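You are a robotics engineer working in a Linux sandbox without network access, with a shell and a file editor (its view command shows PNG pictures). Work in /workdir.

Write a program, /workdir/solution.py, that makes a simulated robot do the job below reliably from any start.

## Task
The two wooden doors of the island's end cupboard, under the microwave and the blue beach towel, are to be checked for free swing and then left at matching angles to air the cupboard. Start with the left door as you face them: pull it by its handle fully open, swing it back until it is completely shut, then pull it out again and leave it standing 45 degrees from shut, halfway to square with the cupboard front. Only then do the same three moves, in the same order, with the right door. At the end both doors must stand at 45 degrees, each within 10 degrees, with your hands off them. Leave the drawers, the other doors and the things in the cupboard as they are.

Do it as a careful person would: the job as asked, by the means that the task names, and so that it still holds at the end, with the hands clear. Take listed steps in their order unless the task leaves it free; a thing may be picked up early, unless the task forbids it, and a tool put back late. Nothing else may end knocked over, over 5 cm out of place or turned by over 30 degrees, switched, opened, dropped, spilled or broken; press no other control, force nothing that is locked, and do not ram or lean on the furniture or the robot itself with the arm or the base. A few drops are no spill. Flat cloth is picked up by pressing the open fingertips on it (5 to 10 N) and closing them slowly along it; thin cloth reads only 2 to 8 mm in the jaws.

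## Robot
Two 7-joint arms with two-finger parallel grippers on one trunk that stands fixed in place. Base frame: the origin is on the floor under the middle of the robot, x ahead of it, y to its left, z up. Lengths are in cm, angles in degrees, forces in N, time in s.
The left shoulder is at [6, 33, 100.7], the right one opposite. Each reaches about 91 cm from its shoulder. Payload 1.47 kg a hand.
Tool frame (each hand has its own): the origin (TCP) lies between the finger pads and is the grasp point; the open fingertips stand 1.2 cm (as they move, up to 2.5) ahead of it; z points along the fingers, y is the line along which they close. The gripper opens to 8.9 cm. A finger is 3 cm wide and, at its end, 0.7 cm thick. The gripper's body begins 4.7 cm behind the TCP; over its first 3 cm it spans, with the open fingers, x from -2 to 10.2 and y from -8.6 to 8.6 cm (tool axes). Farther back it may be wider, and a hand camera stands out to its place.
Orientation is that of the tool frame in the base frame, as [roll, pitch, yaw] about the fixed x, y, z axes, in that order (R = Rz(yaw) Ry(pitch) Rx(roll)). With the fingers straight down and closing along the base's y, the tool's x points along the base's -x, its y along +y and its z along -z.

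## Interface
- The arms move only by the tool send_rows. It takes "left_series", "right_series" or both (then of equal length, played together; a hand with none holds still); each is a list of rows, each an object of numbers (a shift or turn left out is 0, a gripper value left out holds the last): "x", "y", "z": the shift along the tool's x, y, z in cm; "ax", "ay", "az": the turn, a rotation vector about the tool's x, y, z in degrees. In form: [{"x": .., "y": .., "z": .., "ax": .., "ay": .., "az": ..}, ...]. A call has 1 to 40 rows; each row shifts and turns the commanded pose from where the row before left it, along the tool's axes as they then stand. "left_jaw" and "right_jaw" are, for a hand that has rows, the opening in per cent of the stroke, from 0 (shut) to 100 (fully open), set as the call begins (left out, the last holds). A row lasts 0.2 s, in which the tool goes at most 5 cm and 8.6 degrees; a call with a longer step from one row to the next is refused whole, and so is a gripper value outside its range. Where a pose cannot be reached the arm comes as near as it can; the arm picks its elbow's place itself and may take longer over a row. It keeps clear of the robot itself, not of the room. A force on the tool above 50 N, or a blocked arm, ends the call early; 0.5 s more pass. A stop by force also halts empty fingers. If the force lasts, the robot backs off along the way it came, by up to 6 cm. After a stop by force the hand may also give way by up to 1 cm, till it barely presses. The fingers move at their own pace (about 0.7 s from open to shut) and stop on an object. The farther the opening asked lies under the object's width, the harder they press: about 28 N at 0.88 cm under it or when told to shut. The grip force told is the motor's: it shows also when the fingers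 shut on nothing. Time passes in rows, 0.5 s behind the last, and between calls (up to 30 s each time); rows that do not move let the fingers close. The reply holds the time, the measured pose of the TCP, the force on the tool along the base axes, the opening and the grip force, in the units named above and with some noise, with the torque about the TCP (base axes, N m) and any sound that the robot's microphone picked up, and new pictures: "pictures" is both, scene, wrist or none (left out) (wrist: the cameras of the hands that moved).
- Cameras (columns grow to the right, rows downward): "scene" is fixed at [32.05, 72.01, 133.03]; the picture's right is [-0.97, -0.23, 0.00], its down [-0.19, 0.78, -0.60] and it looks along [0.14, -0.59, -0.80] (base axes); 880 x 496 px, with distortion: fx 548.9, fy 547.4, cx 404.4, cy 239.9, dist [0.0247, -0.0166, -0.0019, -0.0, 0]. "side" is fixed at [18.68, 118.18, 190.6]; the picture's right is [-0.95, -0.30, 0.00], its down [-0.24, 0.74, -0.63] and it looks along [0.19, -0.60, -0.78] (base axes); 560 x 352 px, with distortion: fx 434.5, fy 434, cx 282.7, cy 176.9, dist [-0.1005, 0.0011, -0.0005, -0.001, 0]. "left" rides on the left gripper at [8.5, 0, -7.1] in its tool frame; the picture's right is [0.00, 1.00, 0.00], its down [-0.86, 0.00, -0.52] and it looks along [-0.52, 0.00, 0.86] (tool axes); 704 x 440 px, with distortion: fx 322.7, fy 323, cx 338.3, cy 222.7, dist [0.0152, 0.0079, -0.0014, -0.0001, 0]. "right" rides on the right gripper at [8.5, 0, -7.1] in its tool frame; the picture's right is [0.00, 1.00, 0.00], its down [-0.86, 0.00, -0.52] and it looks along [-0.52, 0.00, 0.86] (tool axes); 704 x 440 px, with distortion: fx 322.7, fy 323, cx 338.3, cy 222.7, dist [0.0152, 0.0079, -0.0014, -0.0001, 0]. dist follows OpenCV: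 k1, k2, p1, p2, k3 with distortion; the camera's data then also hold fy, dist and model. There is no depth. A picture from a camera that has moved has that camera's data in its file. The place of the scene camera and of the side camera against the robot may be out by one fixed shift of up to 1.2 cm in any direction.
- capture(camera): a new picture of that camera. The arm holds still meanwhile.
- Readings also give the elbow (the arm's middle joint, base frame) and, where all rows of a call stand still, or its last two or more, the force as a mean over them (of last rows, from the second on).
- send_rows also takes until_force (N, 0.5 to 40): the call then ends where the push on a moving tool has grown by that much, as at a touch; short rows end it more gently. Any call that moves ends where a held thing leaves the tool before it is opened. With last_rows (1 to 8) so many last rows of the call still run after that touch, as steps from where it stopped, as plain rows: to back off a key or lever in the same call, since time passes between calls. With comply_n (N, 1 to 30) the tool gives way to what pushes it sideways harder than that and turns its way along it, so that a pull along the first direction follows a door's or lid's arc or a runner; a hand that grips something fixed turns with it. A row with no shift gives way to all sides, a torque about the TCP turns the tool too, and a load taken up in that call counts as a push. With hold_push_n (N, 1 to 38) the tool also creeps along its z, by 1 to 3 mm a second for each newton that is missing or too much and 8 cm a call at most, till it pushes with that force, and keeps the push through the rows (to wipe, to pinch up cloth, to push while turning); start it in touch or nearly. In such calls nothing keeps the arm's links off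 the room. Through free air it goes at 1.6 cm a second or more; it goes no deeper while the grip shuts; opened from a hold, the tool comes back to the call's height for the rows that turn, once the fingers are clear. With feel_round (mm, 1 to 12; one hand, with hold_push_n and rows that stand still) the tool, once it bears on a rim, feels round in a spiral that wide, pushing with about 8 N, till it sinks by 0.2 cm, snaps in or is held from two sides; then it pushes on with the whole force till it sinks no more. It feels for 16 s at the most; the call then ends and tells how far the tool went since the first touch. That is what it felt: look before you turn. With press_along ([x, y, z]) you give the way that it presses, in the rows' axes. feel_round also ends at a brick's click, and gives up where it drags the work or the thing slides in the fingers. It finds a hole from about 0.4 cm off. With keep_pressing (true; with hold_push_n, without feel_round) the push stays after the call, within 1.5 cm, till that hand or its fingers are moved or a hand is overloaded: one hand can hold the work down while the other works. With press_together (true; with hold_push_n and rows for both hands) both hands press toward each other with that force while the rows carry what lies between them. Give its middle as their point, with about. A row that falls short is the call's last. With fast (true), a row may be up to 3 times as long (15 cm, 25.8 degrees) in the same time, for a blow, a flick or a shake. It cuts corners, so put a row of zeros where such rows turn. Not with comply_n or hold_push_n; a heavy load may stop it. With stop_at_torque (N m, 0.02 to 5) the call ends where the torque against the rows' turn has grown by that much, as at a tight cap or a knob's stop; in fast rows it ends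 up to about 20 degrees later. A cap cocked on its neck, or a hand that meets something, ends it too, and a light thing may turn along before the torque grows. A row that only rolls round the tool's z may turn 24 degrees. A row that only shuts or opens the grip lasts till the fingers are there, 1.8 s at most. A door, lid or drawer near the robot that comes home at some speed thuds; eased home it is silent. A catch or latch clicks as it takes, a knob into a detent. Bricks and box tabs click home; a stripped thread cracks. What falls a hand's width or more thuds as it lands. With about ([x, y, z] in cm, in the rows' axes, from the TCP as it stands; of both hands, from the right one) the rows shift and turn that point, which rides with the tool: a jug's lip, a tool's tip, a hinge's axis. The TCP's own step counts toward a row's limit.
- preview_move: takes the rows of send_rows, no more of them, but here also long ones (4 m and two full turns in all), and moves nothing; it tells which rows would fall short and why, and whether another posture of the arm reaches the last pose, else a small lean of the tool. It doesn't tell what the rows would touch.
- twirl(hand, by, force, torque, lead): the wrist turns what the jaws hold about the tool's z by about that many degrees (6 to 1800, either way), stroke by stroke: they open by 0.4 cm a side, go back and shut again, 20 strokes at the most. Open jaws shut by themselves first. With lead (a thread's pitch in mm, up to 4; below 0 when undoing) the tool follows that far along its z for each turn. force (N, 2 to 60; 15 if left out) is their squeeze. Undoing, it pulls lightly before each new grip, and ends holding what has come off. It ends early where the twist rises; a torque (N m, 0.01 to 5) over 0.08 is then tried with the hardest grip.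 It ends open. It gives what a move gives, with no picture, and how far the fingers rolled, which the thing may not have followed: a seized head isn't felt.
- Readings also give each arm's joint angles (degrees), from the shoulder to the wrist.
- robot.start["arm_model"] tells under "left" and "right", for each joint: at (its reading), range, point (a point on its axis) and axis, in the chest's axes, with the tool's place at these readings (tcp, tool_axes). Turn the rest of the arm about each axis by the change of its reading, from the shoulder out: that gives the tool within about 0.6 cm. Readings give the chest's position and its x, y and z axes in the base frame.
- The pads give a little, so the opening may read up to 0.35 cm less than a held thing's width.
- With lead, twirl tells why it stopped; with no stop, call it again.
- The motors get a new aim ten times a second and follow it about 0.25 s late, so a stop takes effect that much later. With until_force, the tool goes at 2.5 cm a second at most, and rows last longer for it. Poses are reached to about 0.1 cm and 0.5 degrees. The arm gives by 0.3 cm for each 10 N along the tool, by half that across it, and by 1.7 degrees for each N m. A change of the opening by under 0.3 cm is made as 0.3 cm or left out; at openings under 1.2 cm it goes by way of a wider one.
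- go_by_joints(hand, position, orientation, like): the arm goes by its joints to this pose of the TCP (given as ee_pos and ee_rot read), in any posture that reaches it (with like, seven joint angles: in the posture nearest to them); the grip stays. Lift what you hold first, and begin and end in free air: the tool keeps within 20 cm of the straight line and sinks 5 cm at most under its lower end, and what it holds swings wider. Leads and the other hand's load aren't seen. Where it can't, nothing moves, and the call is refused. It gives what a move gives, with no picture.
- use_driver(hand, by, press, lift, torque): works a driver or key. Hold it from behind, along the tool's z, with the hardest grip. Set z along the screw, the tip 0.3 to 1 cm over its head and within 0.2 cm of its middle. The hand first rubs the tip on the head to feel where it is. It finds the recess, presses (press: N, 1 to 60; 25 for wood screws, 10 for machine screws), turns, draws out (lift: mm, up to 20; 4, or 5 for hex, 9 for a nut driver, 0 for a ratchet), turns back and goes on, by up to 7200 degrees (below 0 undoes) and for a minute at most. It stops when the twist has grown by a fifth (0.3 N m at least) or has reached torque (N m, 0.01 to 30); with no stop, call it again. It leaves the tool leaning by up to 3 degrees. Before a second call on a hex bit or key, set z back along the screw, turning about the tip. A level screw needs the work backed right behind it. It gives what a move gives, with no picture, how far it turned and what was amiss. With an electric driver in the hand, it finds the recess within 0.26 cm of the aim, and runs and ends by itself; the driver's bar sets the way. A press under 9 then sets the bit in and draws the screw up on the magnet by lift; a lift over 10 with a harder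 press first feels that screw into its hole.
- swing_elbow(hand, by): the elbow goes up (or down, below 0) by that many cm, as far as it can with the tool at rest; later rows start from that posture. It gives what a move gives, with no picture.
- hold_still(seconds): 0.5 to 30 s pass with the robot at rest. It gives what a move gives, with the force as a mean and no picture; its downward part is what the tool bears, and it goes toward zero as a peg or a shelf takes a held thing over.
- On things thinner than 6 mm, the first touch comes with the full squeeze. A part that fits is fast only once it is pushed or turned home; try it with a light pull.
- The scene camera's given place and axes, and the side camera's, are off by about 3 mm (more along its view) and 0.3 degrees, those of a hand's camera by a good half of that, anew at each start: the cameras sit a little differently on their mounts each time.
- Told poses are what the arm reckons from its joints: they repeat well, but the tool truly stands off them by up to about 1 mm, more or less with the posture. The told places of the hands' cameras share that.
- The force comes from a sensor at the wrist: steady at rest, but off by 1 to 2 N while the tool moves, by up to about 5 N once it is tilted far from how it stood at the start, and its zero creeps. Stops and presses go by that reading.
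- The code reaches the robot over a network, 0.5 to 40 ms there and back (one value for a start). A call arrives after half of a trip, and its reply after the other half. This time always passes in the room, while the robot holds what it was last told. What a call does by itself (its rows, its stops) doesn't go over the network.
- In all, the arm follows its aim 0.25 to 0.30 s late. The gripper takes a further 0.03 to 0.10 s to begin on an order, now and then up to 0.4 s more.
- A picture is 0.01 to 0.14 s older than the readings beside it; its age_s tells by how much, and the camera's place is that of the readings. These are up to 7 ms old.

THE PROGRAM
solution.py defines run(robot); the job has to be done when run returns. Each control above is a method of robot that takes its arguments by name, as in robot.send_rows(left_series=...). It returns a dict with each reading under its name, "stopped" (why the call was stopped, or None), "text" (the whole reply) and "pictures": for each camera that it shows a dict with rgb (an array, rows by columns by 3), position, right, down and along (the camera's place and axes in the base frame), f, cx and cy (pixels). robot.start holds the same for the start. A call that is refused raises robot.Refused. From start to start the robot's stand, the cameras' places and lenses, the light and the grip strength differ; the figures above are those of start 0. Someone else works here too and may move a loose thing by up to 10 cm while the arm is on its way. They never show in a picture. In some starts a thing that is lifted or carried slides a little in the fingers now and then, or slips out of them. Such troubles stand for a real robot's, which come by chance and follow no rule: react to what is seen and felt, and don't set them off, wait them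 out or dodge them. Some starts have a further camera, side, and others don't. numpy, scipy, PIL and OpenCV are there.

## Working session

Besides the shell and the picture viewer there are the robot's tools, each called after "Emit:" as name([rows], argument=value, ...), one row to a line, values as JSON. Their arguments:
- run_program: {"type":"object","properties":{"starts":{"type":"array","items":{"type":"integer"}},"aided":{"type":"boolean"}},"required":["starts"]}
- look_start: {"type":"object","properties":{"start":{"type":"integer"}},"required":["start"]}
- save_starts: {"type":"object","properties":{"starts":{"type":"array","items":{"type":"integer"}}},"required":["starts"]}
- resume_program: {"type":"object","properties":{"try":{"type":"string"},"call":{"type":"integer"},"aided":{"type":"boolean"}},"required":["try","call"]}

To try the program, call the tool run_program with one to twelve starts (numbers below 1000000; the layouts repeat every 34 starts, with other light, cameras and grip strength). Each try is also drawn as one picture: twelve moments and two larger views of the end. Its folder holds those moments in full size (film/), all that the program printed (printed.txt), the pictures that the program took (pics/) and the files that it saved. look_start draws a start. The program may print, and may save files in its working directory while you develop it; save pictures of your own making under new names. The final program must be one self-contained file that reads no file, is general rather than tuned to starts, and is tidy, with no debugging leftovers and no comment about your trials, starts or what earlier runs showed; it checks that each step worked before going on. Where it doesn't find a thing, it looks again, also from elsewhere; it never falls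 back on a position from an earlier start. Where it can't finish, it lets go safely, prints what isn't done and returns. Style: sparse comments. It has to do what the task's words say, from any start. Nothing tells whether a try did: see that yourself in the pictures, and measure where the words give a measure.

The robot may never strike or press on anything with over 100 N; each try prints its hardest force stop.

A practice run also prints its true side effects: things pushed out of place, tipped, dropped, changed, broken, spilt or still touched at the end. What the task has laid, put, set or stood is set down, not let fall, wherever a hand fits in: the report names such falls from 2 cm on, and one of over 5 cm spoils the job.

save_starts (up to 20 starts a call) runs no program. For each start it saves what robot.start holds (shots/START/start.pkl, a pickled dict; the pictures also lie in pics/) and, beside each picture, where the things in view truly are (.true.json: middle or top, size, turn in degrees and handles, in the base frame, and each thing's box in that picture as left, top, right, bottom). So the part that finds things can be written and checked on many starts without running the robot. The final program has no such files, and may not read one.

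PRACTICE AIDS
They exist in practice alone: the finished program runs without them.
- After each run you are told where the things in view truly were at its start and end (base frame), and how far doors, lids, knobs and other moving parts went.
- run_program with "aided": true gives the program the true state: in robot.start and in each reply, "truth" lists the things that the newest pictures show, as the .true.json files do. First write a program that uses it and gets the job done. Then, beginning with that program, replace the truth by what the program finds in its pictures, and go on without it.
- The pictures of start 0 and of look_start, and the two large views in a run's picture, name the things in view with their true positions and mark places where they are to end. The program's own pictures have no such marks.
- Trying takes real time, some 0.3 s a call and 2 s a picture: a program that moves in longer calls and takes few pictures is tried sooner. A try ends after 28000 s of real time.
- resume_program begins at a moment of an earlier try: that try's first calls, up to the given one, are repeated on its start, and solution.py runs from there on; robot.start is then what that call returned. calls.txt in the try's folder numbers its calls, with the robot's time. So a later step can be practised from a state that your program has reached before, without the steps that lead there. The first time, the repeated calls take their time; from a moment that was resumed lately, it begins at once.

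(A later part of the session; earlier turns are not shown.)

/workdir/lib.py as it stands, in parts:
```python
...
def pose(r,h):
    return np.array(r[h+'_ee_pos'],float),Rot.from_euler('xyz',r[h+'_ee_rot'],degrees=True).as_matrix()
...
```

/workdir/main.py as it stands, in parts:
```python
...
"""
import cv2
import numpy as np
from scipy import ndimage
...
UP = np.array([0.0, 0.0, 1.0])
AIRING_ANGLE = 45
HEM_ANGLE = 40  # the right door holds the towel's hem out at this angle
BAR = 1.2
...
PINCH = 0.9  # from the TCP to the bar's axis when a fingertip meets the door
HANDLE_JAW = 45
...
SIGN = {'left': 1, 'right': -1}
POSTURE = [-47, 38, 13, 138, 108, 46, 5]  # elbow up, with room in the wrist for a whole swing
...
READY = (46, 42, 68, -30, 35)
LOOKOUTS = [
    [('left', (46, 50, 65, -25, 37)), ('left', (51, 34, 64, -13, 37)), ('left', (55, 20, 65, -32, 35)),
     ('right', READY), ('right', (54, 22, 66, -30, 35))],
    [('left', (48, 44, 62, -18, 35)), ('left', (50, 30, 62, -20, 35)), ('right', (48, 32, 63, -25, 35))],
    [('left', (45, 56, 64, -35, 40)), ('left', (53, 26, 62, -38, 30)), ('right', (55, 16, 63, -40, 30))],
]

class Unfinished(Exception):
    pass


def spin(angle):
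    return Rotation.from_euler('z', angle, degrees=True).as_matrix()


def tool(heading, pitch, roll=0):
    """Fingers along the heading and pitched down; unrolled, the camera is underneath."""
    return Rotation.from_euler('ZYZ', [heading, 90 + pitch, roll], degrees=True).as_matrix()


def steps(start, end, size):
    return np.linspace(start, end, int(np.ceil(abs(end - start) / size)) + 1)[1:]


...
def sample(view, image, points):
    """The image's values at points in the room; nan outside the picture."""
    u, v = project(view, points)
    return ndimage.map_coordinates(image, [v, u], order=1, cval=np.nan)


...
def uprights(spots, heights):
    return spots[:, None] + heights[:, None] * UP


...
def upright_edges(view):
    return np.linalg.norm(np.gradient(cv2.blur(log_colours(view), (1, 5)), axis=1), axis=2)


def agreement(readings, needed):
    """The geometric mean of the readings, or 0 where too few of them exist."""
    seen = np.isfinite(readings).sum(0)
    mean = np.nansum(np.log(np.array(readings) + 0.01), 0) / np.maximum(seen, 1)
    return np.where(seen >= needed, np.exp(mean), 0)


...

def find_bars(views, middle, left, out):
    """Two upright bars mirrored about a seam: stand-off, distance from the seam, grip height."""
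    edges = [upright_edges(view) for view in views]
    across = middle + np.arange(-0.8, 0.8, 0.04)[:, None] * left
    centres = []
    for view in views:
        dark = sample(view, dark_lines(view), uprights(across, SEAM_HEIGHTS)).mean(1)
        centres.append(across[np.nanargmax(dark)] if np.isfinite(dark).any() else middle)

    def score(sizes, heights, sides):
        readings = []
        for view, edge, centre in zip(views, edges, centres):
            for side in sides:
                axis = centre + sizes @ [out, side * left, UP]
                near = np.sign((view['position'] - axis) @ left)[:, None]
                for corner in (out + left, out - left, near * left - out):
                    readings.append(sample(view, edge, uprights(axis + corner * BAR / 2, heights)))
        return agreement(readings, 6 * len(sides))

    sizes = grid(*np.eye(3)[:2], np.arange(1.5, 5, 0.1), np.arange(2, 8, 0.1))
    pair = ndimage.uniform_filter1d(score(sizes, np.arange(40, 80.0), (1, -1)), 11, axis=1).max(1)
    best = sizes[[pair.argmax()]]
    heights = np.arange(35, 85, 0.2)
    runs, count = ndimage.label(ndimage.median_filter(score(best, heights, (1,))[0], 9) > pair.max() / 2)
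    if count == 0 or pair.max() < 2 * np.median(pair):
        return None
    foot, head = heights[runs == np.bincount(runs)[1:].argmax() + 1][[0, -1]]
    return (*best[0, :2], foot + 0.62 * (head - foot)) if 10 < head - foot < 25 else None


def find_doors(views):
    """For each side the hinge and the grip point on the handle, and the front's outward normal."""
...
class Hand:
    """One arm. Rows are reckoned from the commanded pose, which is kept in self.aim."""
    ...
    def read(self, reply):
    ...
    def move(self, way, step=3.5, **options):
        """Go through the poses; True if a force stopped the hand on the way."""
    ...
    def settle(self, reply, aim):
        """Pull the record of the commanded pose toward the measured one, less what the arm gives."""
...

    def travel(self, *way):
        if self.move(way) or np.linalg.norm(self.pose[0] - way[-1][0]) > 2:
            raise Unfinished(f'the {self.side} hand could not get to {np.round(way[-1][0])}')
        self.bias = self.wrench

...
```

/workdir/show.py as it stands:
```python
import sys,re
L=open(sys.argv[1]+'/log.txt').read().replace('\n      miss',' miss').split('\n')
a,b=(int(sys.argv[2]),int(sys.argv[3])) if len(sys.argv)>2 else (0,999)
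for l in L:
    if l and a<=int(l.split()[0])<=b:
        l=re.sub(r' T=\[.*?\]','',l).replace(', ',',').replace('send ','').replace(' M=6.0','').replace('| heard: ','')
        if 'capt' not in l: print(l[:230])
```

View /tmp/g.png

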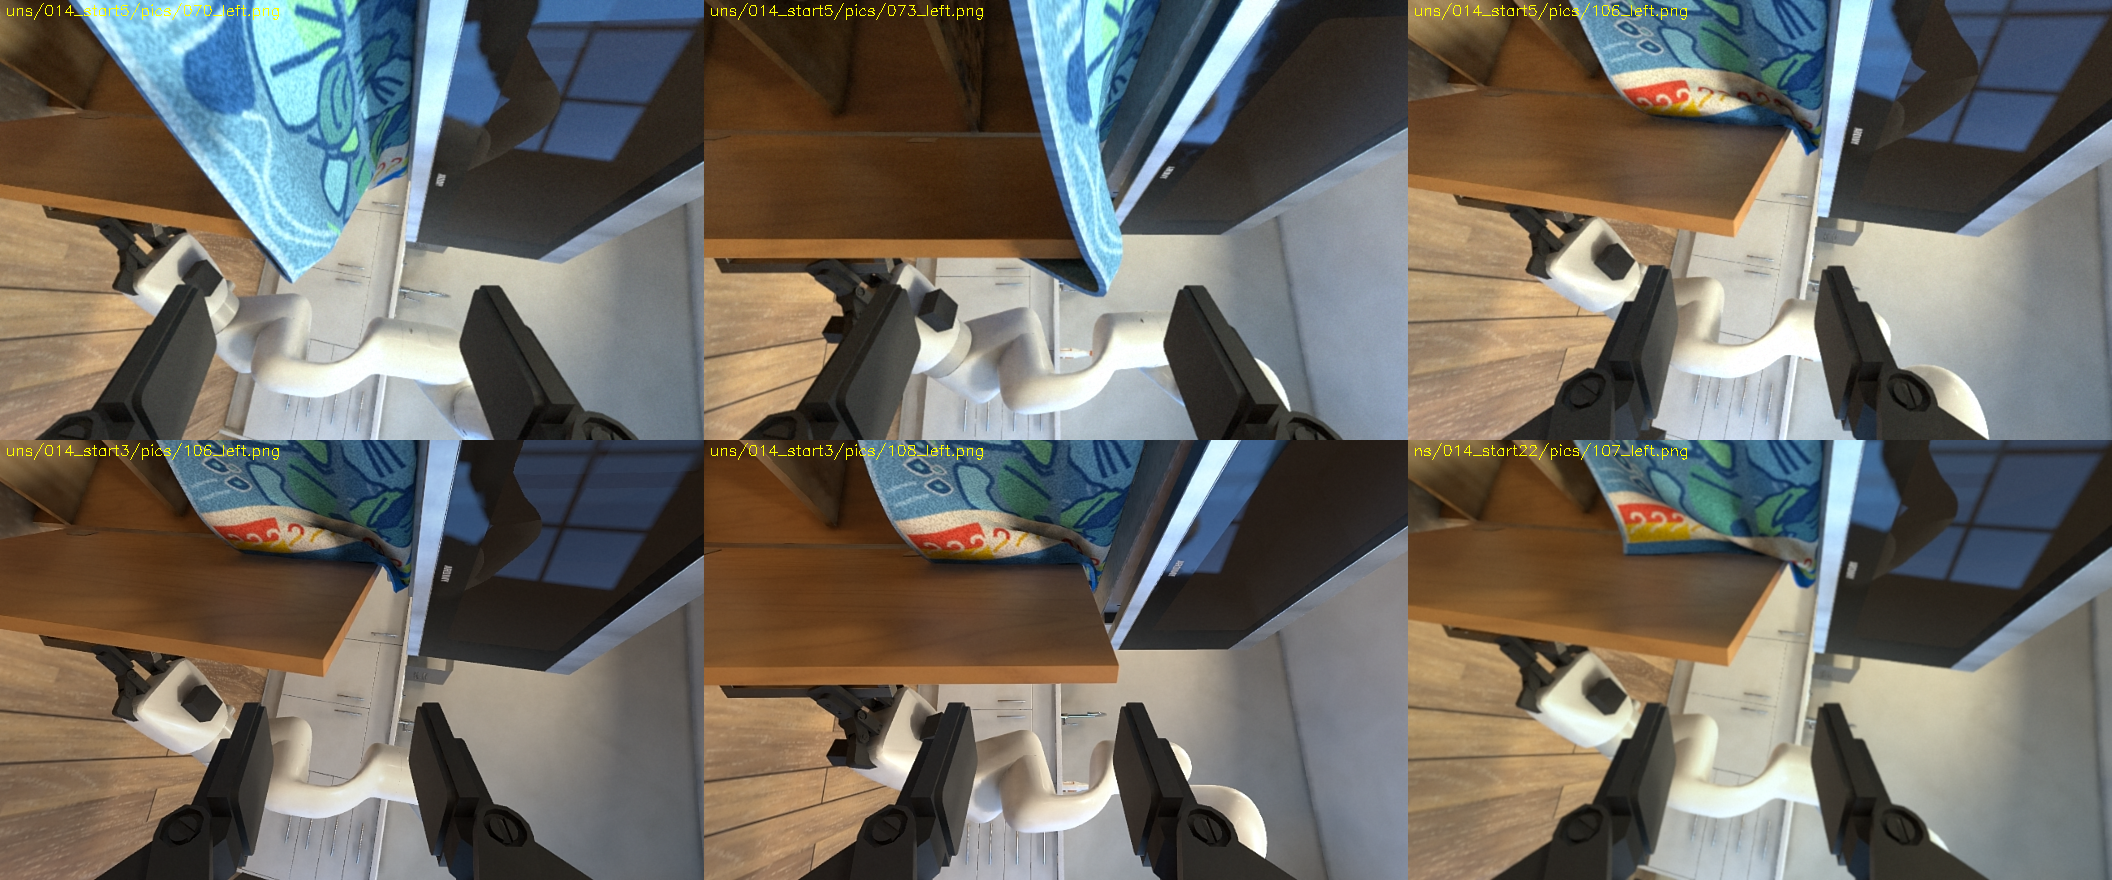

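```bash
cd /workdir && for d in runs/00[4-9]_start0 runs/01[01]_start0; do echo "== $d $(wc -l < $d/printed.txt)"; tail -n 5 $d/printed.txt | cut -c1-220; done; python show.py runs/014_start5 1 39
```

```text
== runs/004_start0 27
left t=8.9 p=[54.98, 11.82, 58.08] r=[179.6, 55.2, 179.4] F=[0.2, 0.4, -0.2] T=[-0.02, -0.01, -0.07] gap=8.87 gf=0.0 q=[84.5, 95.0, -42.0, 119.8, 21.4, -39.4, -108.0] elb=[12.19, 4.61, 94.29] stop=None
left t=10.3 p=[66.01, 11.05, 59.97] r=[179.9, 59.6, 179.8] F=[0.0, 0.4, -0.1] T=[-0.01, -0.02, -0.06] gap=8.87 gf=0.0 q=[72.5, 100.1, -51.0, 101.2, 17.7, -33.0, -108.5] elb=[18.4, 7.3, 92.32] stop=None
left t=12.8 p=[47.91, 29.94, 59.88] r=[-179.8, 40.3, -179.6] F=[0.1, 0.2, 0.0] T=[0.0, 0.01, -0.02] gap=8.87 gf=0.1 q=[60.9, 89.2, -44.3, 140.5, -8.1, -68.4, -107.8] elb=[23.51, 9.09, 97.4] stop=None
right t=15.0 p=[55.03, 0.06, 59.94] r=[180.0, 55.0, 179.8] F=[0.1, 0.1, 0.0] T=[-0.01, -0.01, -0.02] gap=8.87 gf=0.1 q=[12.0, 67.9, 32.2, 106.8, -139.1, 64.3, -34.2] elb=[33.6, -24.31, 107.59] stop=None
right t=16.4 p=[65.91, 3.53, 61.06] r=[-179.3, 60.4, -179.1] F=[-0.5, 0.2, -0.3] T=[-0.01, -0.08, -0.02] gap=8.87 gf=0.1 q=[14.8, 77.2, 31.1, 82.2, -140.3, 56.7, -44.0] elb=[33.9, -22.82, 102.8] stop=None
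== runs/005_start0 92
      | right joints allow a turn about the tool's z of: [290.0, -220.0]
 right t=77.5 p=[47.87, -16.62, 63.28] r=[-178.4, 64.7, -121.0] F=[-0.2, 0.1, -0.1] T=[0.0, -0.02, -0.02] gap=3.95 gf=0.0 q=[-42.8, 63.9, 36.5, 128.7, 113.8, 35.2, -21.1] elb=[28.8, -49.79, 109.79] stop=None
      | right joints allow a turn about the tool's z of: [290.0, -170.0]
 right t=79.5 p=[47.81, -31.67, 75.26] r=[-178.4, 64.6, -121.1] F=[-0.1, 0.0, 0.0] T=[-0.01, -0.01, -0.01] gap=3.95 gf=0.0 q=[-63.3, 34.4, 38.4, 140.6, 82.1, 44.5, 13.8] elb=[17.91, -49.4, 122.49] stop=None
      | right joints allow a turn about the tool's z of: [160.0, -190.0]
== runs/006_start0 66
      | stops so far: 1, the hardest at 55 N
      T [('rd left door', 45.8), ('d right door', 47.0)]
 right t=99.4 p=[47.35, -15.98, 63.69] r=[179.0, 65.3, -122.4] F=[-0.2, -0.2, -0.2] T=[0.03, -0.03, -0.01] gap=4.01 gf=0.1 q=[-40.4, 62.0, 35.0, 129.7, 112.8, 37.7, -18.0] elb=[29.2, -48.77, 110.7] stop=None
      | stops so far: 1, the hardest at 55 N
      T [('rd left door', 45.8), ('d right door', 47.0)]
== runs/007_start0 24
                                               ~~~~^^^^^^^
  File "solution.py", line 10, in pose
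    return np.array(r[h+'_ee_pos'],float),Rot.from_euler('xyz',r[h+'_ee_rot'],degrees=True).as_matrix()
                    ~^^^^^^^^^^^^^
KeyError: 'right_ee_pos'
== runs/008_start0 23
      T [('rd left door', 45.8), ('d right door', 5.2), ('beach towel', ([94.3, 10.6, 89.1], [[75.3, 66.3, 85.7], [75.4, -9.2, 64.8]]))]
shut right t=65.8 p=[73.34, 2.98, 60.09] r=[179.5, 64.5, -148.9] F=[-0.7, 1.7, 1.3] T=[-0.08, 0.02, -0.17] gap=1.56 gf=27.6 q=[6.9, 89.5, 33.4, 56.0, 168.0, 21.3, -28.8] elb=[34.8, -26.62, 96.6] stop=stopped in row 1 (ri
      | stopped in row 1 (right hand): the force on the tool changed by as much as was asked; the commanded pose now lies on the row's line, as far along as the tool got
      T [('rd left door', 45.8), ('d right door', 5.2), ('beach towel', ([94.3, 10.6, 89.1], [[75.6, 66.3, 85.7], [76.2, -9.2, 64.7]]))]
      T [('rd left door', 45.8), ('d right door', 5.2), ('beach towel', ([94.3, 10.6, 89.1], [[75.5, 66.3, 85.7], [76.2, -9.2, 64.7]]))]
== runs/009_start0 27
      T [('rd left door', 45.8), ('d right door', 45.6), ('crowave door', 3.3)]
 left t=78.0 p=[43.98, 13.04, 96.97] r=[109.9, 0.1, 55.0] F=[-0.3, 0.5, 0.1] T=[0.0, 0.01, -0.06] gap=8.87 gf=0.1 q=[-12.9, -37.3, 43.4, 162.4, 146.7, 33.8, -40.8] elb=[-7.5, 26.2, 126.31] stop=None
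      T [('rd left door', 45.8), ('d right door', 45.8), ('crowave door', 3.3)]
 left t=79.6 p=[44.03, 13.02, 82.97] r=[89.9, -0.4, 55.0] F=[-0.6, 0.6, 0.1] T=[0.04, 0.05, -0.07] gap=8.87 gf=0.1 q=[-34.8, 33.2, 38.4, 163.4, 146.2, 87.2, -112.6] elb=[23.9, 41.4, 123.0] stop=None
      T [('rd left door', 45.8), ('d right door', 45.8), ('crowave door', 3.3)]
== runs/010_start0 36
      | heard: click
      | stopped in row 5 (right hand): the force on the tool changed by as much as was asked; the commanded pose now lies on the row's line, as far along as the tool got
      T [('rd left door', 45.8), ('d right door', 0.0), ('crowave door', 3.3), ('beach towel', ([91.3, 10.2, 90.5], [[75.1, 65.8, 85.4], [65.4, -4.5, 76.8]]))]
      T [('rd left door', 45.8), ('d right door', 0.0), ('crowave door', 3.3), ('beach towel', ([91.3, 10.2, 90.5], [[75.1, 65.8, 85.4], [65.4, -4.5, 76.8]]))]
      T [('rd left door', 45.8), ('d right door', 0.0), ('crowave door', 3.3), ('beach towel', ([91.3, 10.2, 90.5], [[75.1, 65.9, 85.4], [65.4, -4.5, 76.8]]))]
== runs/011_start0 24
jaw right t=104.3 p=[50.34, -10.7, 60.35] r=[179.5, 64.9, -123.0] F=[-0.1, -0.1, -0.3] T=[0.03, -0.03, 0.0] gap=3.95 gf=0.1 q=[-30.4, 70.1, 34.7, 119.0, 121.6, 36.9, -22.3] elb=[32.6, -45.09, 106.63] stop=None
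      T [('rd left door', 45.8), ('d right door', 45.3), ('crowave door', 3.3)]
 right t=106.0 p=[46.49, -17.68, 64.38] r=[-179.7, 65.1, -121.3] F=[0.0, -0.3, -0.1] T=[0.03, -0.01, 0.03] gap=3.95 gf=0.0 q=[-41.7, 58.8, 33.5, 132.5, 111.2, 39.4, -17.1] elb=[28.29, -48.99, 112.1] stop=None
      T [('rd left door', 45.8), ('d right door', 45.3), ('crowave door', 3.3)]
      T [('rd left door', 45.8), ('d right door', 45.3), ('crowave door', 3.3)]
1 l n=7  t=2 p=[40.0,42.0,74.1] F=[0.0,1.0,0.4] gap=8.88/8.88 q=[-12,9,-3,153,1,18,165] L=0.0 R=0.0 miss [0.0,-0.01,0.07] turn [0.2,0.0,0.1]
2 r n=8  t=4 p=[40.0,-41.9,74.1] F=[0.2,0.5,0.2] gap=8.88/8.88 q=[-71,15,50,152,-33,22,-171] L=0.0 R=0.0 miss [0.03,0.07,0.06] turn [0.1,0.0,0.1]
3 go_b l n=0  t=8 p=[46.1,42.0,68.0] F=[-0.1,0.0,-0.1] gap=8.88/8.88 q=[-48,36,15,141,113,45,0] L=0.0 R=0.0 miss [0.06,0.04,-0.05] turn [0.0,0.1,0.0]
4 go_b r n=0  t=12 p=[46.0,-42.1,68.0] F=[0.9,0.4,1.3] gap=8.88/8.88 q=[-49,36,15,141,113,45,1] L=0.0 R=0.0 miss [0.01,-0.06,-0.03] turn [0.2,0.1,0.0]
5 l n=3  t=13 p=[46.0,50.0,65.0] F=[-0.1,0.3,0.3] gap=8.88/8.88 q=[-51,42,9,133,108,45,4] L=0.0 R=0.0 R=0.0 miss [-0.02,-0.04,0.02] turn [0.1,-0.1,0.1]
7 l n=5  t=15 p=[50.9,34.0,64.0] F=[0.0,0.3,-0.1] gap=8.88/8.88 q=[-35,45,20,138,158,47,-17] L=0.0 R=0.0 miss [-0.07,-0.05,-0.01] turn [-0.2,0.1,-0.1]
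9 l n=5  t=17 p=[55.0,20.0,65.0] F=[-0.6,0.1,-0.1] gap=8.88/8.88 q=[-23,49,27,128,155,39,-19] L=0.0 R=0.0 miss [0.0,-0.04,0.02] turn [0.0,-0.0,-0.1]
11 r n=1  t=17 p=[46.0,-42.0,68.0] F=[0.9,0.3,1.2] gap=8.88/8.88 q=[-49,36,15,141,113,45,1] L=0.0 R=0.0 miss [0.01,-0.01,-0.01] turn [0.1,0.1,0.1]
13 r n=7  t=19 p=[54.0,-22.0,65.9] F=[1.0,0.4,1.1] gap=8.88/8.88 q=[-24,46,26,131,155,41,-17] L=0.0 R=0.0 miss [0.01,0.02,-0.09] turn [-0.2,0.1,-0.2]
15 r n=7  t=22 p=[46.0,-42.0,68.0] F=[0.8,0.4,1.0] gap=8.88/8.88 q=[-48,35,15,141,114,45,0] L=0.0 R=0.0 miss [0.02,0.01,0.05] turn [-0.2,0.1,-0.2]
16 l n=1 [45] t=23 p=[55.0,20.0,65.0] F=[-0.4,0.1,-0.3] gap=4.03/8.88 q=[-23,49,27,128,155,39,-19] L=0.0 R=0.0
17 l n=8  t=26 p=[68.6,3.2,62.2] F=[-0.1,0.2,0.5] gap=4.03/8.88 q=[-1,73,28,88,169,36,-24] L=0.0 R=0.0 tw=[89.3,0.2,87.8][70.9,-34.0,55.2] miss [0.04,0.03,0.01] turn [0.1,0.2,0.3]
18 l n=18 [4] t=29 p=[71.4,1.6,60.6] F=[-1.2,0.4,0.5] gap=4.03/8.88 q=[3,80,27,75,168,31,-23] STOP row 17c L=-0.0 R=0.0 tw=[89.3,0.2,87.8][70.9,-34.0,55.2] miss [-0.68,0.44,0.31] turn [0.1,0.2,0.3]
19 l n=1 [0] t=30 p=[71.4,1.5,60.7] F=[-1.3,-2.2,1.6] gap=1.59/8.88 q=[3,79,27,75,169,31,-23] L=-0.0 R=0.0 tw=[89.3,0.2,87.8][70.9,-34.0,55.2]
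20 l n=6  t=32 p=[68.9,1.9,60.7] F=[1.0,-0.7,0.3] gap=1.59/8.88 q=[0,77,28,83,164,35,-22] L=3.7 R=0.0 tw=[89.3,0.2,87.8][70.9,-34.0,55.2] miss [0.13,-0.0,0.07] turn [-0.2,-0.5,0.0]
21 l n=5  t=34 p=[59.9,4.5,60.7] F=[-0.7,-0.8,-0.1] gap=1.55/8.88 q=[-7,69,28,105,153,44,-21] L=17.8 R=0.0 tw=[89.5,0.2,87.8][74.0,-33.9,55.3] miss [0.0,0.06,0.07] turn [-0.1,-0.4,-0.0]
22 l n=5  t=35 p=[51.8,9.1,60.7] F=[0.1,0.0,2.1] gap=1.48/8.88 q=[-16,64,26,121,138,50,-21] L=31.8 R=0.0 miss [0.04,0.04,0.07] turn [-0.1,-0.5,0.0]
23 l n=5  t=37 p=[45.0,15.7,60.7] F=[1.2,1.4,2.9] gap=1.41/8.88 q=[-24,60,20,131,119,53,-18] L=46.1 R=0.0 miss [-0.02,0.1,0.06] turn [0.2,-0.2,0.3]
24 l n=5  t=38 p=[40.1,23.7,60.7] F=[2.2,1.2,4.0] gap=1.29/8.88 q=[-30,56,10,134,96,58,-12] L=60.2 R=0.0 miss [0.05,0.07,0.05] turn [0.0,-0.3,0.6]
25 l n=5  t=40 p=[37.2,32.6,60.7] F=[2.1,0.4,4.0] gap=1.18/8.88 q=[-34,56,-1,128,74,65,-5] L=74.2 R=0.0 miss [0.07,0.04,-0.02] turn [-0.3,-0.3,0.1]
26 l n=5  t=42 p=[36.6,41.8,60.7] F=[5.9,-2.3,0.1] gap=1.26/8.88 q=[-36,60,-8,114,56,75,2] L=88.1 R=0.0 miss [0.07,-0.12,-0.04] turn [0.1,0.2,-0.6]
27 l n=40 [8] t=48 p=[37.9,49.8,60.8] F=[-0.7,-1.0,0.5] gap=1.33/8.88 q=[-40,68,-11,93,45,86,7] STOP row 30c L=100.0 R=0.0 miss [-1.28,-3.94,-0.02] turn [-0.3,0.4,4.3]
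28 l n=35 [12.262255365359035] t=50 p=[37.9,49.8,60.8] F=[0.6,-0.8,0.2] gap=1.33/8.88 q=[-40,68,-11,93,44,87,7] STOP row 6 c L=100.0 R=0.0 miss [-2.9,-7.5,-0.02] turn [-0.6,0.2,9.8]
29 l n=5  t=51 p=[36.6,41.0,60.7] F=[0.1,-0.2,0.4] gap=1.29/8.88 q=[-37,59,-7,116,57,72,1] L=86.8 R=0.0 miss [-0.0,-0.01,-0.03] turn [0.5,0.1,0.0]
30 l n=5  t=53 p=[37.3,32.2,60.7] F=[-4.6,0.3,4.3] gap=1.18/8.88 q=[-35,56,1,129,74,63,-5] L=73.7 R=0.0 miss [-0.03,0.02,-0.04] turn [0.0,-0.1,0.4]
31 l n=5  t=54 p=[40.0,23.7,60.7] F=[-4.5,-0.4,0.9] gap=1.29/8.88 q=[-31,56,11,134,96,56,-13] L=60.5 R=0.0 miss [-0.03,0.04,-0.1] turn [0.3,-0.2,0.9]
32 l n=5  t=56 p=[44.7,16.0,60.7] F=[-3.9,-1.1,0.1] gap=1.37/8.88 q=[-25,60,20,131,118,52,-18] L=47.2 R=0.0 miss [0.01,-0.06,-0.11] turn [0.5,-0.0,0.8]
33 l n=5  t=57 p=[50.9,9.7,60.7] F=[-3.0,-1.6,0.2] gap=1.48/8.88 q=[-18,64,26,122,137,49,-21] L=33.9 R=0.0 miss [0.05,-0.09,-0.1] turn [0.2,-0.1,0.5]
34 l n=5  t=59 p=[58.4,5.0,60.7] F=[-2.3,-2.6,-1.2] gap=1.52/8.88 q=[-9,68,28,108,152,45,-22] L=20.8 R=0.0 tw=[89.3,0.2,87.8][71.2,-34.0,55.2] miss [0.02,-0.07,-0.09] turn [-0.1,-0.2,0.8]
35 l n=5  t=60 p=[66.8,2.0,60.8] F=[-1.5,-3.5,-1.6] gap=1.55/8.88 q=[-2,75,29,88,164,37,-24] L=7.6 R=0.0 tw=[89.3,0.2,87.8][70.8,-34.0,55.2] miss [0.0,-0.11,-0.03] turn [0.0,-0.2,0.5]
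36 l n=34 [12] t=65 p=[70.0,1.5,60.8] F=[0.4,-0.1,0.4] gap=1.59/8.88 q=[2,78,28,79,168,33,-24] STOP row 21c L=2.7 R=-0.0 tw=[89.5,0.1,87.8][72.5,-32.3,55.8] miss [-3.41,0.21,0.01] turn [0.0,0.4,-3.5]
37 l n=10 [38] t=68 p=[71.8,1.3,60.8] F=[-1.9,-2.1,2.5] gap=1.59/8.88 q=[4,80,27,73,170,30,-24] click L=0.0 R=0.0 tw=[89.6,0.1,87.8][70.0,-32.8,55.6] miss [-0.08,-0.06,-0.0] turn [0.0,0.1,-0.0]
38 l n=7  t=70 p=[68.8,1.7,60.8] F=[0.8,-3.0,0.3] gap=1.59/8.88 q=[1,76,28,83,165,35,-23] L=4.5 R=0.0 tw=[89.3,0.0,87.8][71.6,-33.9,55.3] miss [0.04,-0.03,-0.03] turn [-0.2,-0.2,0.4]
39 l n=5  t=72 p=[60.0,4.2,60.8] F=[0.6,2.6,1.1] gap=1.52/8.88 q=[-8,69,29,104,154,43,-23] L=18.1 R=0.0 tw=[89.3,0.0,87.8][70.9,-33.9,55.3] miss [0.11,0.03,-0.02] turn [0.3,0.0,0.4]
```

```bash
cd /workdir && cp main.py main_v1.py && python - <<'EOF'
s=open('main.py').read()

def sub(a,b):
    global s
    assert s.count(a)==1,(s.count(a),a)
    s=s.replace(a,b)

sub('''class Unfinished(Exception):
    pass
''','''class Unfinished(Exception):
    pass


class Slipped(Unfinished):
    pass
''')

sub('''def find_bars(views, middle, left, out):''','''def bar_edges(view, edges, feet, out, heights):
    """How plainly the three visible edges of square upright bars show in a view."""
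    left = np.cross(out, UP)
    near = np.sign(((view['position'] - feet) * left).sum(1))[:, None]
    return [sample(view, edges, uprights(feet + corner * BAR / 2, heights))
            for corner in (out + left, out - left, near * left - out)]


def find_bar(views, feet, outs, heights):
    """The index of the place where the views show a bar, if one stands out."""
    readings = [r for view in views for r in bar_edges(view, upright_edges(view), feet, outs, heights)]
    score = np.median(agreement(readings, 9), axis=1)
    return score.argmax() if score.max() > 0.05 else None


def find_bars(views, middle, left, out):''')

sub('''                axis = centre + sizes @ [out, side * left, UP]
                near = np.sign((view['position'] - axis) @ left)[:, None]
                for corner in (out + left, out - left, near * left - out):
                    readings.append(sample(view, edge, uprights(axis + corner * BAR / 2, heights)))
''','''                readings += bar_edges(view, edge, centre + sizes @ [out, side * left, UP], out, heights)
''')

i=s.index("    def travel(self, *way):")
s=s[:i]+'''    def travel(self, *way, within=2):
        """Go through free air."""
        if self.move(way) or np.linalg.norm(self.pose[0] - way[-1][0]) > within:
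            raise Unfinished(f'the {self.side} hand could not get to {np.round(way[-1][0])}')
        self.bias = self.wrench

    def look_from(self, pose):
        self.travel(pose, within=15)
        return self.robot.capture(camera=self.side)['pictures'][self.side]

    def jaw(self, opening):
        self.read(self.robot.send_rows(**{f'{self.side}_series': [{}], f'{self.side}_jaw': opening}))

    def back_off(self, distance):
        position, axes = self.aim
        self.move([(position - distance * axes[:, 2], axes)], step=2)

    def mirrored(self, x, y, z, heading, pitch):
        sign = SIGN[self.side]
        return np.array([x, sign * y, z], float), tool(sign * heading, pitch)

    def draw_in(self):
        """Come back to where the wrist can turn over without sweeping the furniture."""
        (x, y, z), axes = self.aim
        self.travel((np.array([min(x, 42), y, z]), axes), (np.array([40, SIGN[self.side] * 42, 74]), axes),
                    within=10)

    def turn_over(self):
        position, axes = self.mirrored(*READY)
        reply = self.robot.go_by_joints(
            hand=self.side, position=position.tolist(), like=POSTURE,
            orientation=Rotation.from_matrix(axes).as_euler('xyz', degrees=True).tolist())
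        self.settle(reply, (position, axes))
        self.travel((position, axes))


class Door:
    """A door, and the hand that works it by its handle."""

    def __init__(self, hand):
        self.hand, self.name, self.sign = hand, f'the {hand.side} door', SIGN[hand.side]
        self.angle, self.pinch, self.load = 0.0, PINCH, 0.0
        self.held = False

    def place(self, hinge, grip, out):
        self.hinge, self.out, self.height = hinge, out, grip[2]
        self.radius = np.linalg.norm((grip - hinge)[:2])
        self.spoke = (grip - hinge) * [1, 1, 0] / self.radius
        self.facing = np.degrees(np.arctan2(-out[1], -out[0]))

    def turned(self, vector, angle):
        return Rotation.from_rotvec(np.multiply.outer(-self.sign * angle, UP), degrees=True).apply(vector)

    def grip_pose(self, angle, back, inward=0):
        # The hand leans about the bar as the door opens, which keeps the wrist within its range.
        lean = np.interp(angle, [0, 40, 100], [30, 15, -10])
        axes = tool(self.facing - self.sign * (angle + lean), 25)
        bar = self.hinge + (self.radius - inward) * self.turned(self.spoke, angle) + self.height * UP
        return bar - back * axes[:, 2], axes

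    def angle_of(self, pose):
        spoke = pose[0] + self.pinch * pose[1][:, 2] - self.hinge
        angle = np.arctan2(np.cross(self.spoke, spoke)[2], self.spoke @ spoke)
        return -self.sign * np.degrees(angle)

    def sight(self):
        """Look where the handle stands on its arc; True if it was seen."""
        angles, radii = (a.ravel() for a in np.meshgrid(self.angle + np.arange(-20, 20, 0.1),
                                                        self.radius + np.arange(-2, 2, 0.1)))
        feet = self.hinge + radii[:, None] * self.turned(self.spoke, angles)
        for back, places in ((12, (0, 4, 8)), (16, (6, 2, -2))):
            views = [self.hand.look_from(self.grip_pose(self.angle, back, inward)) for inward in places]
            best = find_bar(views, feet, self.turned(self.out, angles), self.height + np.arange(-6, 1.0))
            if best is not None:
                self.angle, self.radius = angles[best], radii[best]
                return True
        return False

    def take(self):
        if self.held:
            return
        hand = self.hand
        hand.jaw(HANDLE_JAW)
        hand.travel(self.grip_pose(self.angle, 12), self.grip_pose(self.angle, 4.5))
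        bar, axes = self.grip_pose(self.angle, 0)
        self.held = True
        hand.move([(bar, axes)], step=0.25, until_force=4)
        self.pinch = (bar - hand.aim[0]) @ axes[:, 2]
        hand.jaw(0)
        self.check_grip()

    def check_grip(self):
        if self.pinch > PINCH + 1.2 or not 0.7 * BAR < self.hand.gap < 1.8 * BAR:
            self.angle = max(self.angle, self.angle_of(self.hand.pose))
            self.let_go()
            failure = Slipped if self.sight() else Unfinished
            raise failure(f'the handle of {self.name} is not in the fingers')

    def let_go(self):
        if self.held:
            self.held = False
            self.hand.jaw(HANDLE_JAW)
            self.hand.back_off(10)

    def follow(self, target, size, **options):
        """Carry the handle along its arc, then ease off whatever strains the hinge."""
        hand = self.hand
        way = [self.grip_pose(a, self.pinch) for a in steps(self.angle_of(hand.aim), target, size)]
        stopped = hand.move(way, **options)
        self.check_grip()
        self.angle = self.angle_of(hand.pose)
        spoke = self.turned(self.spoke, self.angle)
        self.radius += 0.012 * hand.force @ spoke
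        self.height += 0.012 * hand.force[2]
        self.load = abs(np.cross(spoke, hand.force)[2])
        return stopped

    def swing(self, target):
        self.take()
        if self.angle < 2:
            self.follow(4, 0.7)
        for angle in steps(self.angle, target, 15):
            if self.follow(angle, 3) or abs(self.angle - angle) > 4:
                raise Unfinished(f'{self.name} sticks at {self.angle:.0f} degrees')

    def open_fully(self):
        self.swing(88)
        firmly = float(min(self.load + 10, 40))
        self.follow(106, 0.46, until_force=8)
        for _ in range(4):
            before = self.angle
            if self.follow(before + 12, 0.35, until_force=firmly) and self.angle < before + 1:
                return
        raise Unfinished(f'{self.name} comes to no stop')

    def shut(self):
        """Ease the door home, and press harder only if its catch has not taken."""
        self.swing(7)
        clicked = False
        for target, force in ((-3, 12), (-0.7, 38), (-3, 15), (-4, 35)):
            stopped = self.follow(target, 0.3, until_force=force)
            clicked = clicked or 'click' in self.hand.text
            if (clicked and self.angle < (1.2 if stopped else 0)) or (stopped and self.angle < 0.2):
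                return
        raise Unfinished(f'{self.name} does not shut')

    def leave_ajar(self):
        for _ in range(3):
            if abs(self.angle - AIRING_ANGLE) > 2:
                self.swing(AIRING_ANGLE)
            self.let_go()
            if not self.sight():
                raise Unfinished(f'the handle of {self.name} is not to be seen')
            if abs(self.angle - AIRING_ANGLE) < 5:
                return
        raise Unfinished(f'{self.name} does not stay at {AIRING_ANGLE} degrees')


class Towel:
    """The flap that hangs before the right door, and the hand that holds it up."""

    def __init__(self, hand, door):
        self.hand, self.door = hand, door
        self.level = None
        self.held = False

    def spot(self, out, left, height):
        """A point reckoned from the foot of the seam between the doors."""
        door = self.door
        return door.hinge + out * door.out + (door.radius + 3.5 + left) * np.cross(door.out, UP) + height * UP

    def axes(self, pitch, roll=90, turn=0):
        return tool(self.door.facing - 50 + turn, pitch, roll)

    def stand_by(self):
        position, axes = self.hand.aim
        self.hand.travel((position * [1, 1, 0] + 82 * UP, axes), (self.spot(34, 24, 86), self.axes(5)))

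    def stand_down(self, door):
        position, axes = door.grip_pose(door.angle, 12)
        self.hand.travel((self.spot(34, 24, 86), self.axes(5)), (position * [1, 1, 0] + 82 * UP, axes))

    def find(self, shift=0):
        """The point of the hem that stands out beside the open door's top corner."""
        door = self.door
        out = door.turned(door.out, door.angle)
        along = np.cross(out, UP)
        corner = door.hinge + door.turned(self.spot(-5, 0, 0) - door.hinge, door.angle)
        position = corner + (16 + shift) * along - (2 + shift) * out
        views = [self.hand.look_from((position + height * UP, self.axes(pitch, turn=-5)))
                 for height, pitch in ((92, 8), (81, 0))]
        return find_hem(views, corner, along)

    def gripped(self):
        self.hand.jaw(0)
        return self.hand.gap > 0.1

    def pick_up(self, hem):
        hand, axes = self.hand, self.axes(0, roll=100)
        ahead = axes[:, 2]
        hand.jaw(100)
        hand.travel((hem - 7 * ahead, axes))
        hand.move([(hem + 1.2 * ahead, axes)], step=1.5)
        self.level = hem[2]
        self.held = self.gripped()
        if self.held:
            hand.move([(hem - 0.5 * ahead + 1.5 * self.door.out + 9.5 * UP, self.axes(0))], step=2)
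            self.held = self.gripped()
        if not self.held:
            hand.jaw(100)
            hand.back_off(8)
        return self.held

    def lift(self):
        self.stand_by()
        self.door.swing(HEM_ANGLE)
        self.hand.jaw(100)
        for shift in (0, 3, -2):
            hem = self.find(shift)
            if hem is not None and self.pick_up(hem):
                return
        raise Unfinished('the towel could not be lifted')

    def lower(self):
        """Draw the flap off the door's top and let it hang before the cupboard."""
        if not self.held:
            return
        way = [(self.spot(out, left, self.level + rise), self.axes(pitch))
               for out, left, rise, pitch in ((24, 0, 6, 5), (18, 2, 0, 15), (14, 1, -4, 20), (30, 16, 4, 10))]
        self.hand.move(way[:-1], step=2)
        self.held = False
        self.hand.jaw(60)
        self.hand.move(way[-1:], step=2)

    def put_back(self):
        for _ in range(3):
            self.lower()
            hem = self.find()
            if hem is None:
                return
            self.pick_up(hem)
        raise Unfinished('the towel stays on the door')


# ---------------------------------------------------------------- the job

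def survey(*doors):
    hands = {door.hand.side: door.hand for door in doors}
    for hand in hands.values():
        hand.draw_in()
    for hand in hands.values():
        hand.turn_over()
    views = []
    for lookouts in LOOKOUTS:
        views += [hands[side].look_from(hands[side].mirrored(*place)) for side, place in lookouts]
        found = find_doors(views)
        if found:
            for door in doors:
                door.place(*found[door.hand.side])
            hands['right'].travel(hands['right'].mirrored(*READY))
            return
    raise Unfinished('the doors and their handles are not to be seen')


def persist(step):
    for _ in range(2):
        try:
            return step()
        except Slipped as trouble:
            print(f'Trying again: {trouble}.')
    return step()


def run(robot):
    left, right = Door(Hand(robot, 'left')), Door(Hand(robot, 'right'))
    towel = Towel(left.hand, right)
    todo = [
        ('find the doors', lambda: survey(left, right)),
        ('open the left door fully', left.open_fully),
        ('shut the left door', left.shut),
        ('leave the left door ajar', left.leave_ajar),
        ('lift the towel', towel.lift),
        ('open the right door fully', right.open_fully),
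        ('shut the right door', right.shut),
        ('pull the right door out again', lambda: right.swing(AIRING_ANGLE)),
        ('let the towel down', towel.put_back),
        ('leave the right door ajar', right.leave_ajar),
        ('bring the left hand back', lambda: towel.stand_down(left)),
        ('check the left door again', left.leave_ajar),
    ]
    try:
        while todo:
            persist(todo[0][1])
            del todo[0]
        print(f'Done: the left door stands at {left.angle:.0f} degrees, the right one at {right.angle:.0f}.')
    except (Unfinished, robot.Refused) as trouble:
        print(f'Stopped: {trouble}. Not done: {", ".join(name for name, _ in todo)}.')
        for release in (towel.lower, left.let_go, right.let_go):
            with contextlib.suppress(robot.Refused):
                release()
'''
sub('''def spin(angle):
    return Rotation.from_euler('z', angle, degrees=True).as_matrix()


''','')
sub('import cv2\n','import contextlib\n\nimport cv2\n')
open('main.py','w').write(s)
EOF
cat >> devwrap.py <<'EOF'
_fb = find_bar
def find_bar(views, feet, outs, heights):
    readings = [r for view in views for r in bar_edges(view, upright_edges(view), feet, outs, heights)]
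    score = np.median(agreement(readings, 9), axis=1); k = score.argmax()
    far = np.linalg.norm(feet - feet[k], axis=1) > 1.5
    print('bar', feet[k].round(2)[:2], 'score %.3f far %.3f med %.3f' % (score[k], score[far].max(), np.median(score)))
    return _fb(views, feet, outs, heights)
_fh = find_hem
def find_hem(views, corner, along):
    h = _fh(views, corner, along); print('hem', None if h is None else h.round(1)); return h
EOF
cat main.py devwrap.py > solution.py; python -c "
import ast;ast.parse(open('solution.py').read())"; python -m pyflakes main.py 2>&1 | head; awk 'length>120' main.py; cat tv.py
```

```text
python3.13: No module named pyflakes
from vis import *; from cam import load; import glob,sys,time,json,re
np.set_printoptions(precision=2,suppress=True,linewidth=170)
def data(d):
    fs=[f[:-4] for f in sorted(glob.glob(d+'/pics/*_left.png')+glob.glob(d+'/pics/*_right.png')) if '/000_' not in f]
    st=int(d.split('start')[1])%34
    sh=(0,0) if st in(0,3,6,9,12,15) else (-5,-5) if st in (1,4,7,10,13,16,18) else (-5,-10) if st in (5,8,14,21) else (0,-5)
    return [load(f) for f in fs],np.array(sh)
if __name__=='__main__':
  for d in sorted(glob.glob('runs/012_*')):
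    V,sh=data(d); t=time.time()
    m,h,b=find_front(V); print(d[9:],m-sh,h-sh,np.array(b),round(time.time()-t,1))
```

```bash
cd /workdir && python - <<'EOF'
s=open('main.py').read()
s=s.replace("if abs(self.angle - AIRING_ANGLE) > 2:","if abs(self.angle - AIRING_ANGLE) > 4:").replace("if abs(self.angle - AIRING_ANGLE) < 5:","if abs(self.angle - AIRING_ANGLE) <= 4:")
open('main.py','w').write(s)
EOF
cat main.py devwrap.py > solution.py
```

```text
(no output)
```

Emit:
run_program(starts=[39,34,35,36], aided=true)

```text
start 39: the program ran to its end; ended at 181 s after 112 calls; force stops 0; side effects: none; picture: runs/015_start39/film.png
truly, at the start (base frame, cm): end cupboard left door middle [75.9, 18.3, 38.9], turned to 0.0 degrees (shut 0.0, open 100.0); end cupboard right door middle [75.9, -23.9, 48.7], turned to 0.0 degrees (shut 0.0, open 100.0); microwave door middle [62.0, -23.0, 107.5], turned to 6.0 degrees (shut 0.0, open 100.0); beach towel middle [89.3, 0.2, 87.8], its own corners [[70.9, 58.7, 87.1], [70.9, -34.0, 55.2], [104.8, -50.6, 83.6], [136.6, 34.6, 91.8]], 70% lying open
truly, at the end (base frame, cm): end cupboard left door middle [60.8, 23.9, 38.9], turned to 45.2 degrees (shut 0.0, open 100.0); end cupboard right door middle [60.8, -29.6, 48.7], turned to 45.8 degrees (shut 0.0, open 100.0)
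truly, parts that move: end cupboard left door turns from 0 (shut) to 100 (open) degrees: 0 at the start, 0 to 100 on the way, 45.2 at the end; end cupboard right door turns from 0 (shut) to 100 (open) degrees: 0 at the start, 0 to 100 on the way, 45.8 at the end; microwave door turns from 0 (shut) to 100 (open) degrees: 6 at the start, 6 to 6 on the way, 6 at the end; centre cupboard right door turns from 0 (shut) to 100 (open) degrees: 0 at the start, 0 to 0 on the way, 0 at the end; end left drawer slides from 0 (shut) to 420 (open) mm: 0 at the start, 0 to 0 on the way, 0 at the end; door release button slides from 0 (shut) to 6 (open) mm: -0 at the start, -0 to -0 on the way, -0 at the end
bar [46.02 14.42] score 0.203 far 0.086 med 0.030
hem [48.7 -5.2 82.9]
hem None
bar [ 45.53 -20.21] score 0.229 far 0.109 med 0.032
bar [46.02 14.42] score 0.196 far 0.092 med 0.031
Done: the left door stands at 45 degrees, the right one at 46.

start 34: the program ran to its end; ended at 184 s after 112 calls; force stops 0; side effects: none; picture: runs/015_start34/film.png
truly, at the start (base frame, cm): end cupboard left door middle [80.9, 28.3, 38.9], turned to 0.0 degrees (shut 0.0, open 100.0); end cupboard right door middle [80.9, -13.8, 48.7], turned to 0.0 degrees (shut 0.0, open 100.0); microwave door middle [67.0, -13.0, 107.5], turned to 6.0 degrees (shut 0.0, open 100.0); door release button middle [68.8, -45.2, 97.5], slid to -0.0 (shut 0.0, open 0.6)
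truly, at the end (base frame, cm): end cupboard left door middle [65.8, 33.9, 38.9], turned to 45.3 degrees (shut 0.0, open 100.0); end cupboard right door middle [66.3, -19.1, 48.7], turned to 43.9 degrees (shut 0.0, open 100.0); door release button middle [68.8, -45.2, 97.5], slid to -0.0 (shut 0.0, open 0.6)
truly, parts that move: end cupboard left door turns from 0 (shut) to 100 (open) degrees: 0 at the start, 0 to 100 on the way, 45.3 at the end; end cupboard right door turns from 0 (shut) to 100 (open) degrees: 0 at the start, 0 to 99.9 on the way, 43.9 at the end; microwave door turns from 0 (shut) to 100 (open) degrees: 6 at the start, 6 to 6 on the way, 6 at the end; door release button slides from 0 (shut) to 6 (open) mm: -0 at the start, -0 to -0 on the way, -0 at the end; end left drawer slides from 0 (shut) to 420 (open) mm: 0 at the start, 0 to 0 on the way, 0 at the end; centre cupboard right door turns from 0 (shut) to 100 (open) degrees: 0 at the start, 0 to 0 on the way, 0 at the end
bar [50.82 24.31] score 0.225 far 0.084 med 0.029
hem [53.6  4.7 82.4]
hem None
bar [51.29 -9.38] score 0.234 far 0.112 med 0.034
bar [50.82 24.31] score 0.227 far 0.108 med 0.031
Done: the left door stands at 45 degrees, the right one at 44.

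start 35: the program ran to its end; ended at 183 s after 112 calls; force stops 0; side effects: none; picture: runs/015_start35/film.png
truly, at the start (base frame, cm): end cupboard left door middle [75.9, 23.3, 38.9], turned to 0.0 degrees (shut 0.0, open 100.0); end cupboard right door middle [75.9, -18.9, 48.7], turned to 0.0 degrees (shut 0.0, open 100.0); microwave door middle [62.0, -18.0, 107.5], turned to 6.0 degrees (shut 0.0, open 100.0); end left drawer middle [93.8, 23.4, 75.2], slid to 0.0 (shut 0.0, open 42.0); door release button middle [63.8, -50.2, 97.5], slid to -0.0 (shut 0.0, open 0.6); stop key middle [63.8, -47.9, 101.8], slid to -0.0 (shut 0.0, open 0.1)
truly, at the end (base frame, cm): end cupboard left door middle [60.8, 28.9, 38.9], turned to 45.1 degrees (shut 0.0, open 100.0); end cupboard right door middle [60.8, -24.5, 48.7], turned to 45.7 degrees (shut 0.0, open 100.0); door release button middle [63.8, -50.2, 97.5], slid to -0.0 (shut 0.0, open 0.6); stop key middle [63.8, -47.9, 101.8], slid to -0.0 (shut 0.0, open 0.1)
truly, parts that move: end cupboard left door turns from 0 (shut) to 100 (open) degrees: 0 at the start, 0 to 100 on the way, 45.1 at the end; end cupboard right door turns from 0 (shut) to 100 (open) degrees: 0 at the start, 0 to 100 on the way, 45.7 at the end; microwave door turns from 0 (shut) to 100 (open) degrees: 6 at the start, 6 to 6 on the way, 6 at the end; end left drawer slides from 0 (shut) to 420 (open) mm: 0 at the start, 0 to 0 on the way, 0 at the end; door release button slides from 0 (shut) to 6 (open) mm: -0 at the start, -0 to -0 on the way, -0 at the end; stop key slides from 0 (shut) to 1 (open) mm: -0 at the start, -0 to -0 on the way, -0 at the end; start key slides from 0 (shut) to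 1 (open) mm: -0 at the start, -0 to -0 on the way, -0 at the end; ten seconds key slides from 0 (shut) to 1 (open) mm: -0 at the start, -0 to -0 on the way, -0 at the end
bar [45.95 19.11] score 0.196 far 0.089 med 0.028
hem [48.5 -0.2 82.4]
hem None
bar [ 45.6 -15.4] score 0.238 far 0.121 med 0.033
bar [45.9  19.33] score 0.196 far 0.086 med 0.031
Done: the left door stands at 45 degrees, the right one at 46.

start 36: the program ran to its end; ended at 185 s after 111 calls; force stops 0; side effects: none; picture: runs/015_start36/film.png
truly, at the start (base frame, cm): end cupboard left door middle [80.9, 23.3, 38.9], turned to 0.0 degrees (shut 0.0, open 100.0); end cupboard right door middle [80.9, -18.9, 48.7], turned to 0.0 degrees (shut 0.0, open 100.0); microwave door middle [67.0, -18.0, 107.5], turned to 6.0 degrees (shut 0.0, open 100.0); end left drawer middle [98.8, 23.4, 75.2], slid to 0.0 (shut 0.0, open 42.0); beach towel middle [94.3, 5.2, 87.8], its own corners [[75.9, 63.7, 87.1], [75.9, -29.0, 55.2], [109.8, -45.6, 83.6], [141.6, 39.6, 91.8]], 70% lying open
truly, at the end (base frame, cm): end cupboard left door middle [65.8, 29.0, 38.9], turned to 45.4 degrees (shut 0.0, open 100.0); end cupboard right door middle [65.8, -24.5, 48.7], turned to 45.7 degrees (shut 0.0, open 100.0)
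truly, parts that move: end cupboard left door turns from 0 (shut) to 100 (open) degrees: 0 at the start, 0 to 100 on the way, 45.4 at the end; end cupboard right door turns from 0 (shut) to 100 (open) degrees: 0 at the start, 0 to 100 on the way, 45.7 at the end; microwave door turns from 0 (shut) to 100 (open) degrees: 6 at the start, 6 to 6 on the way, 6 at the end; end left drawer slides from 0 (shut) to 420 (open) mm: 0 at the start, 0 to 0 on the way, 0 at the end; door release button slides from 0 (shut) to 6 (open) mm: -0 at the start, -0 to -0 on the way, -0 at the end; turntable drive turns from 0 (shut) to 360 (open) degrees: 0 at the start, 0 to 0 on the way, 0 at the end
bar [50.53 19.46] score 0.261 far 0.097 med 0.029
hem [53.1 -0.5 83. ]
hem None
bar [ 50.72 -15.33] score 0.231 far 0.105 med 0.032
bar [50.53 19.46] score 0.266 far 0.114 med 0.031
Done: the left door stands at 46 degrees, the right one at 45.
```

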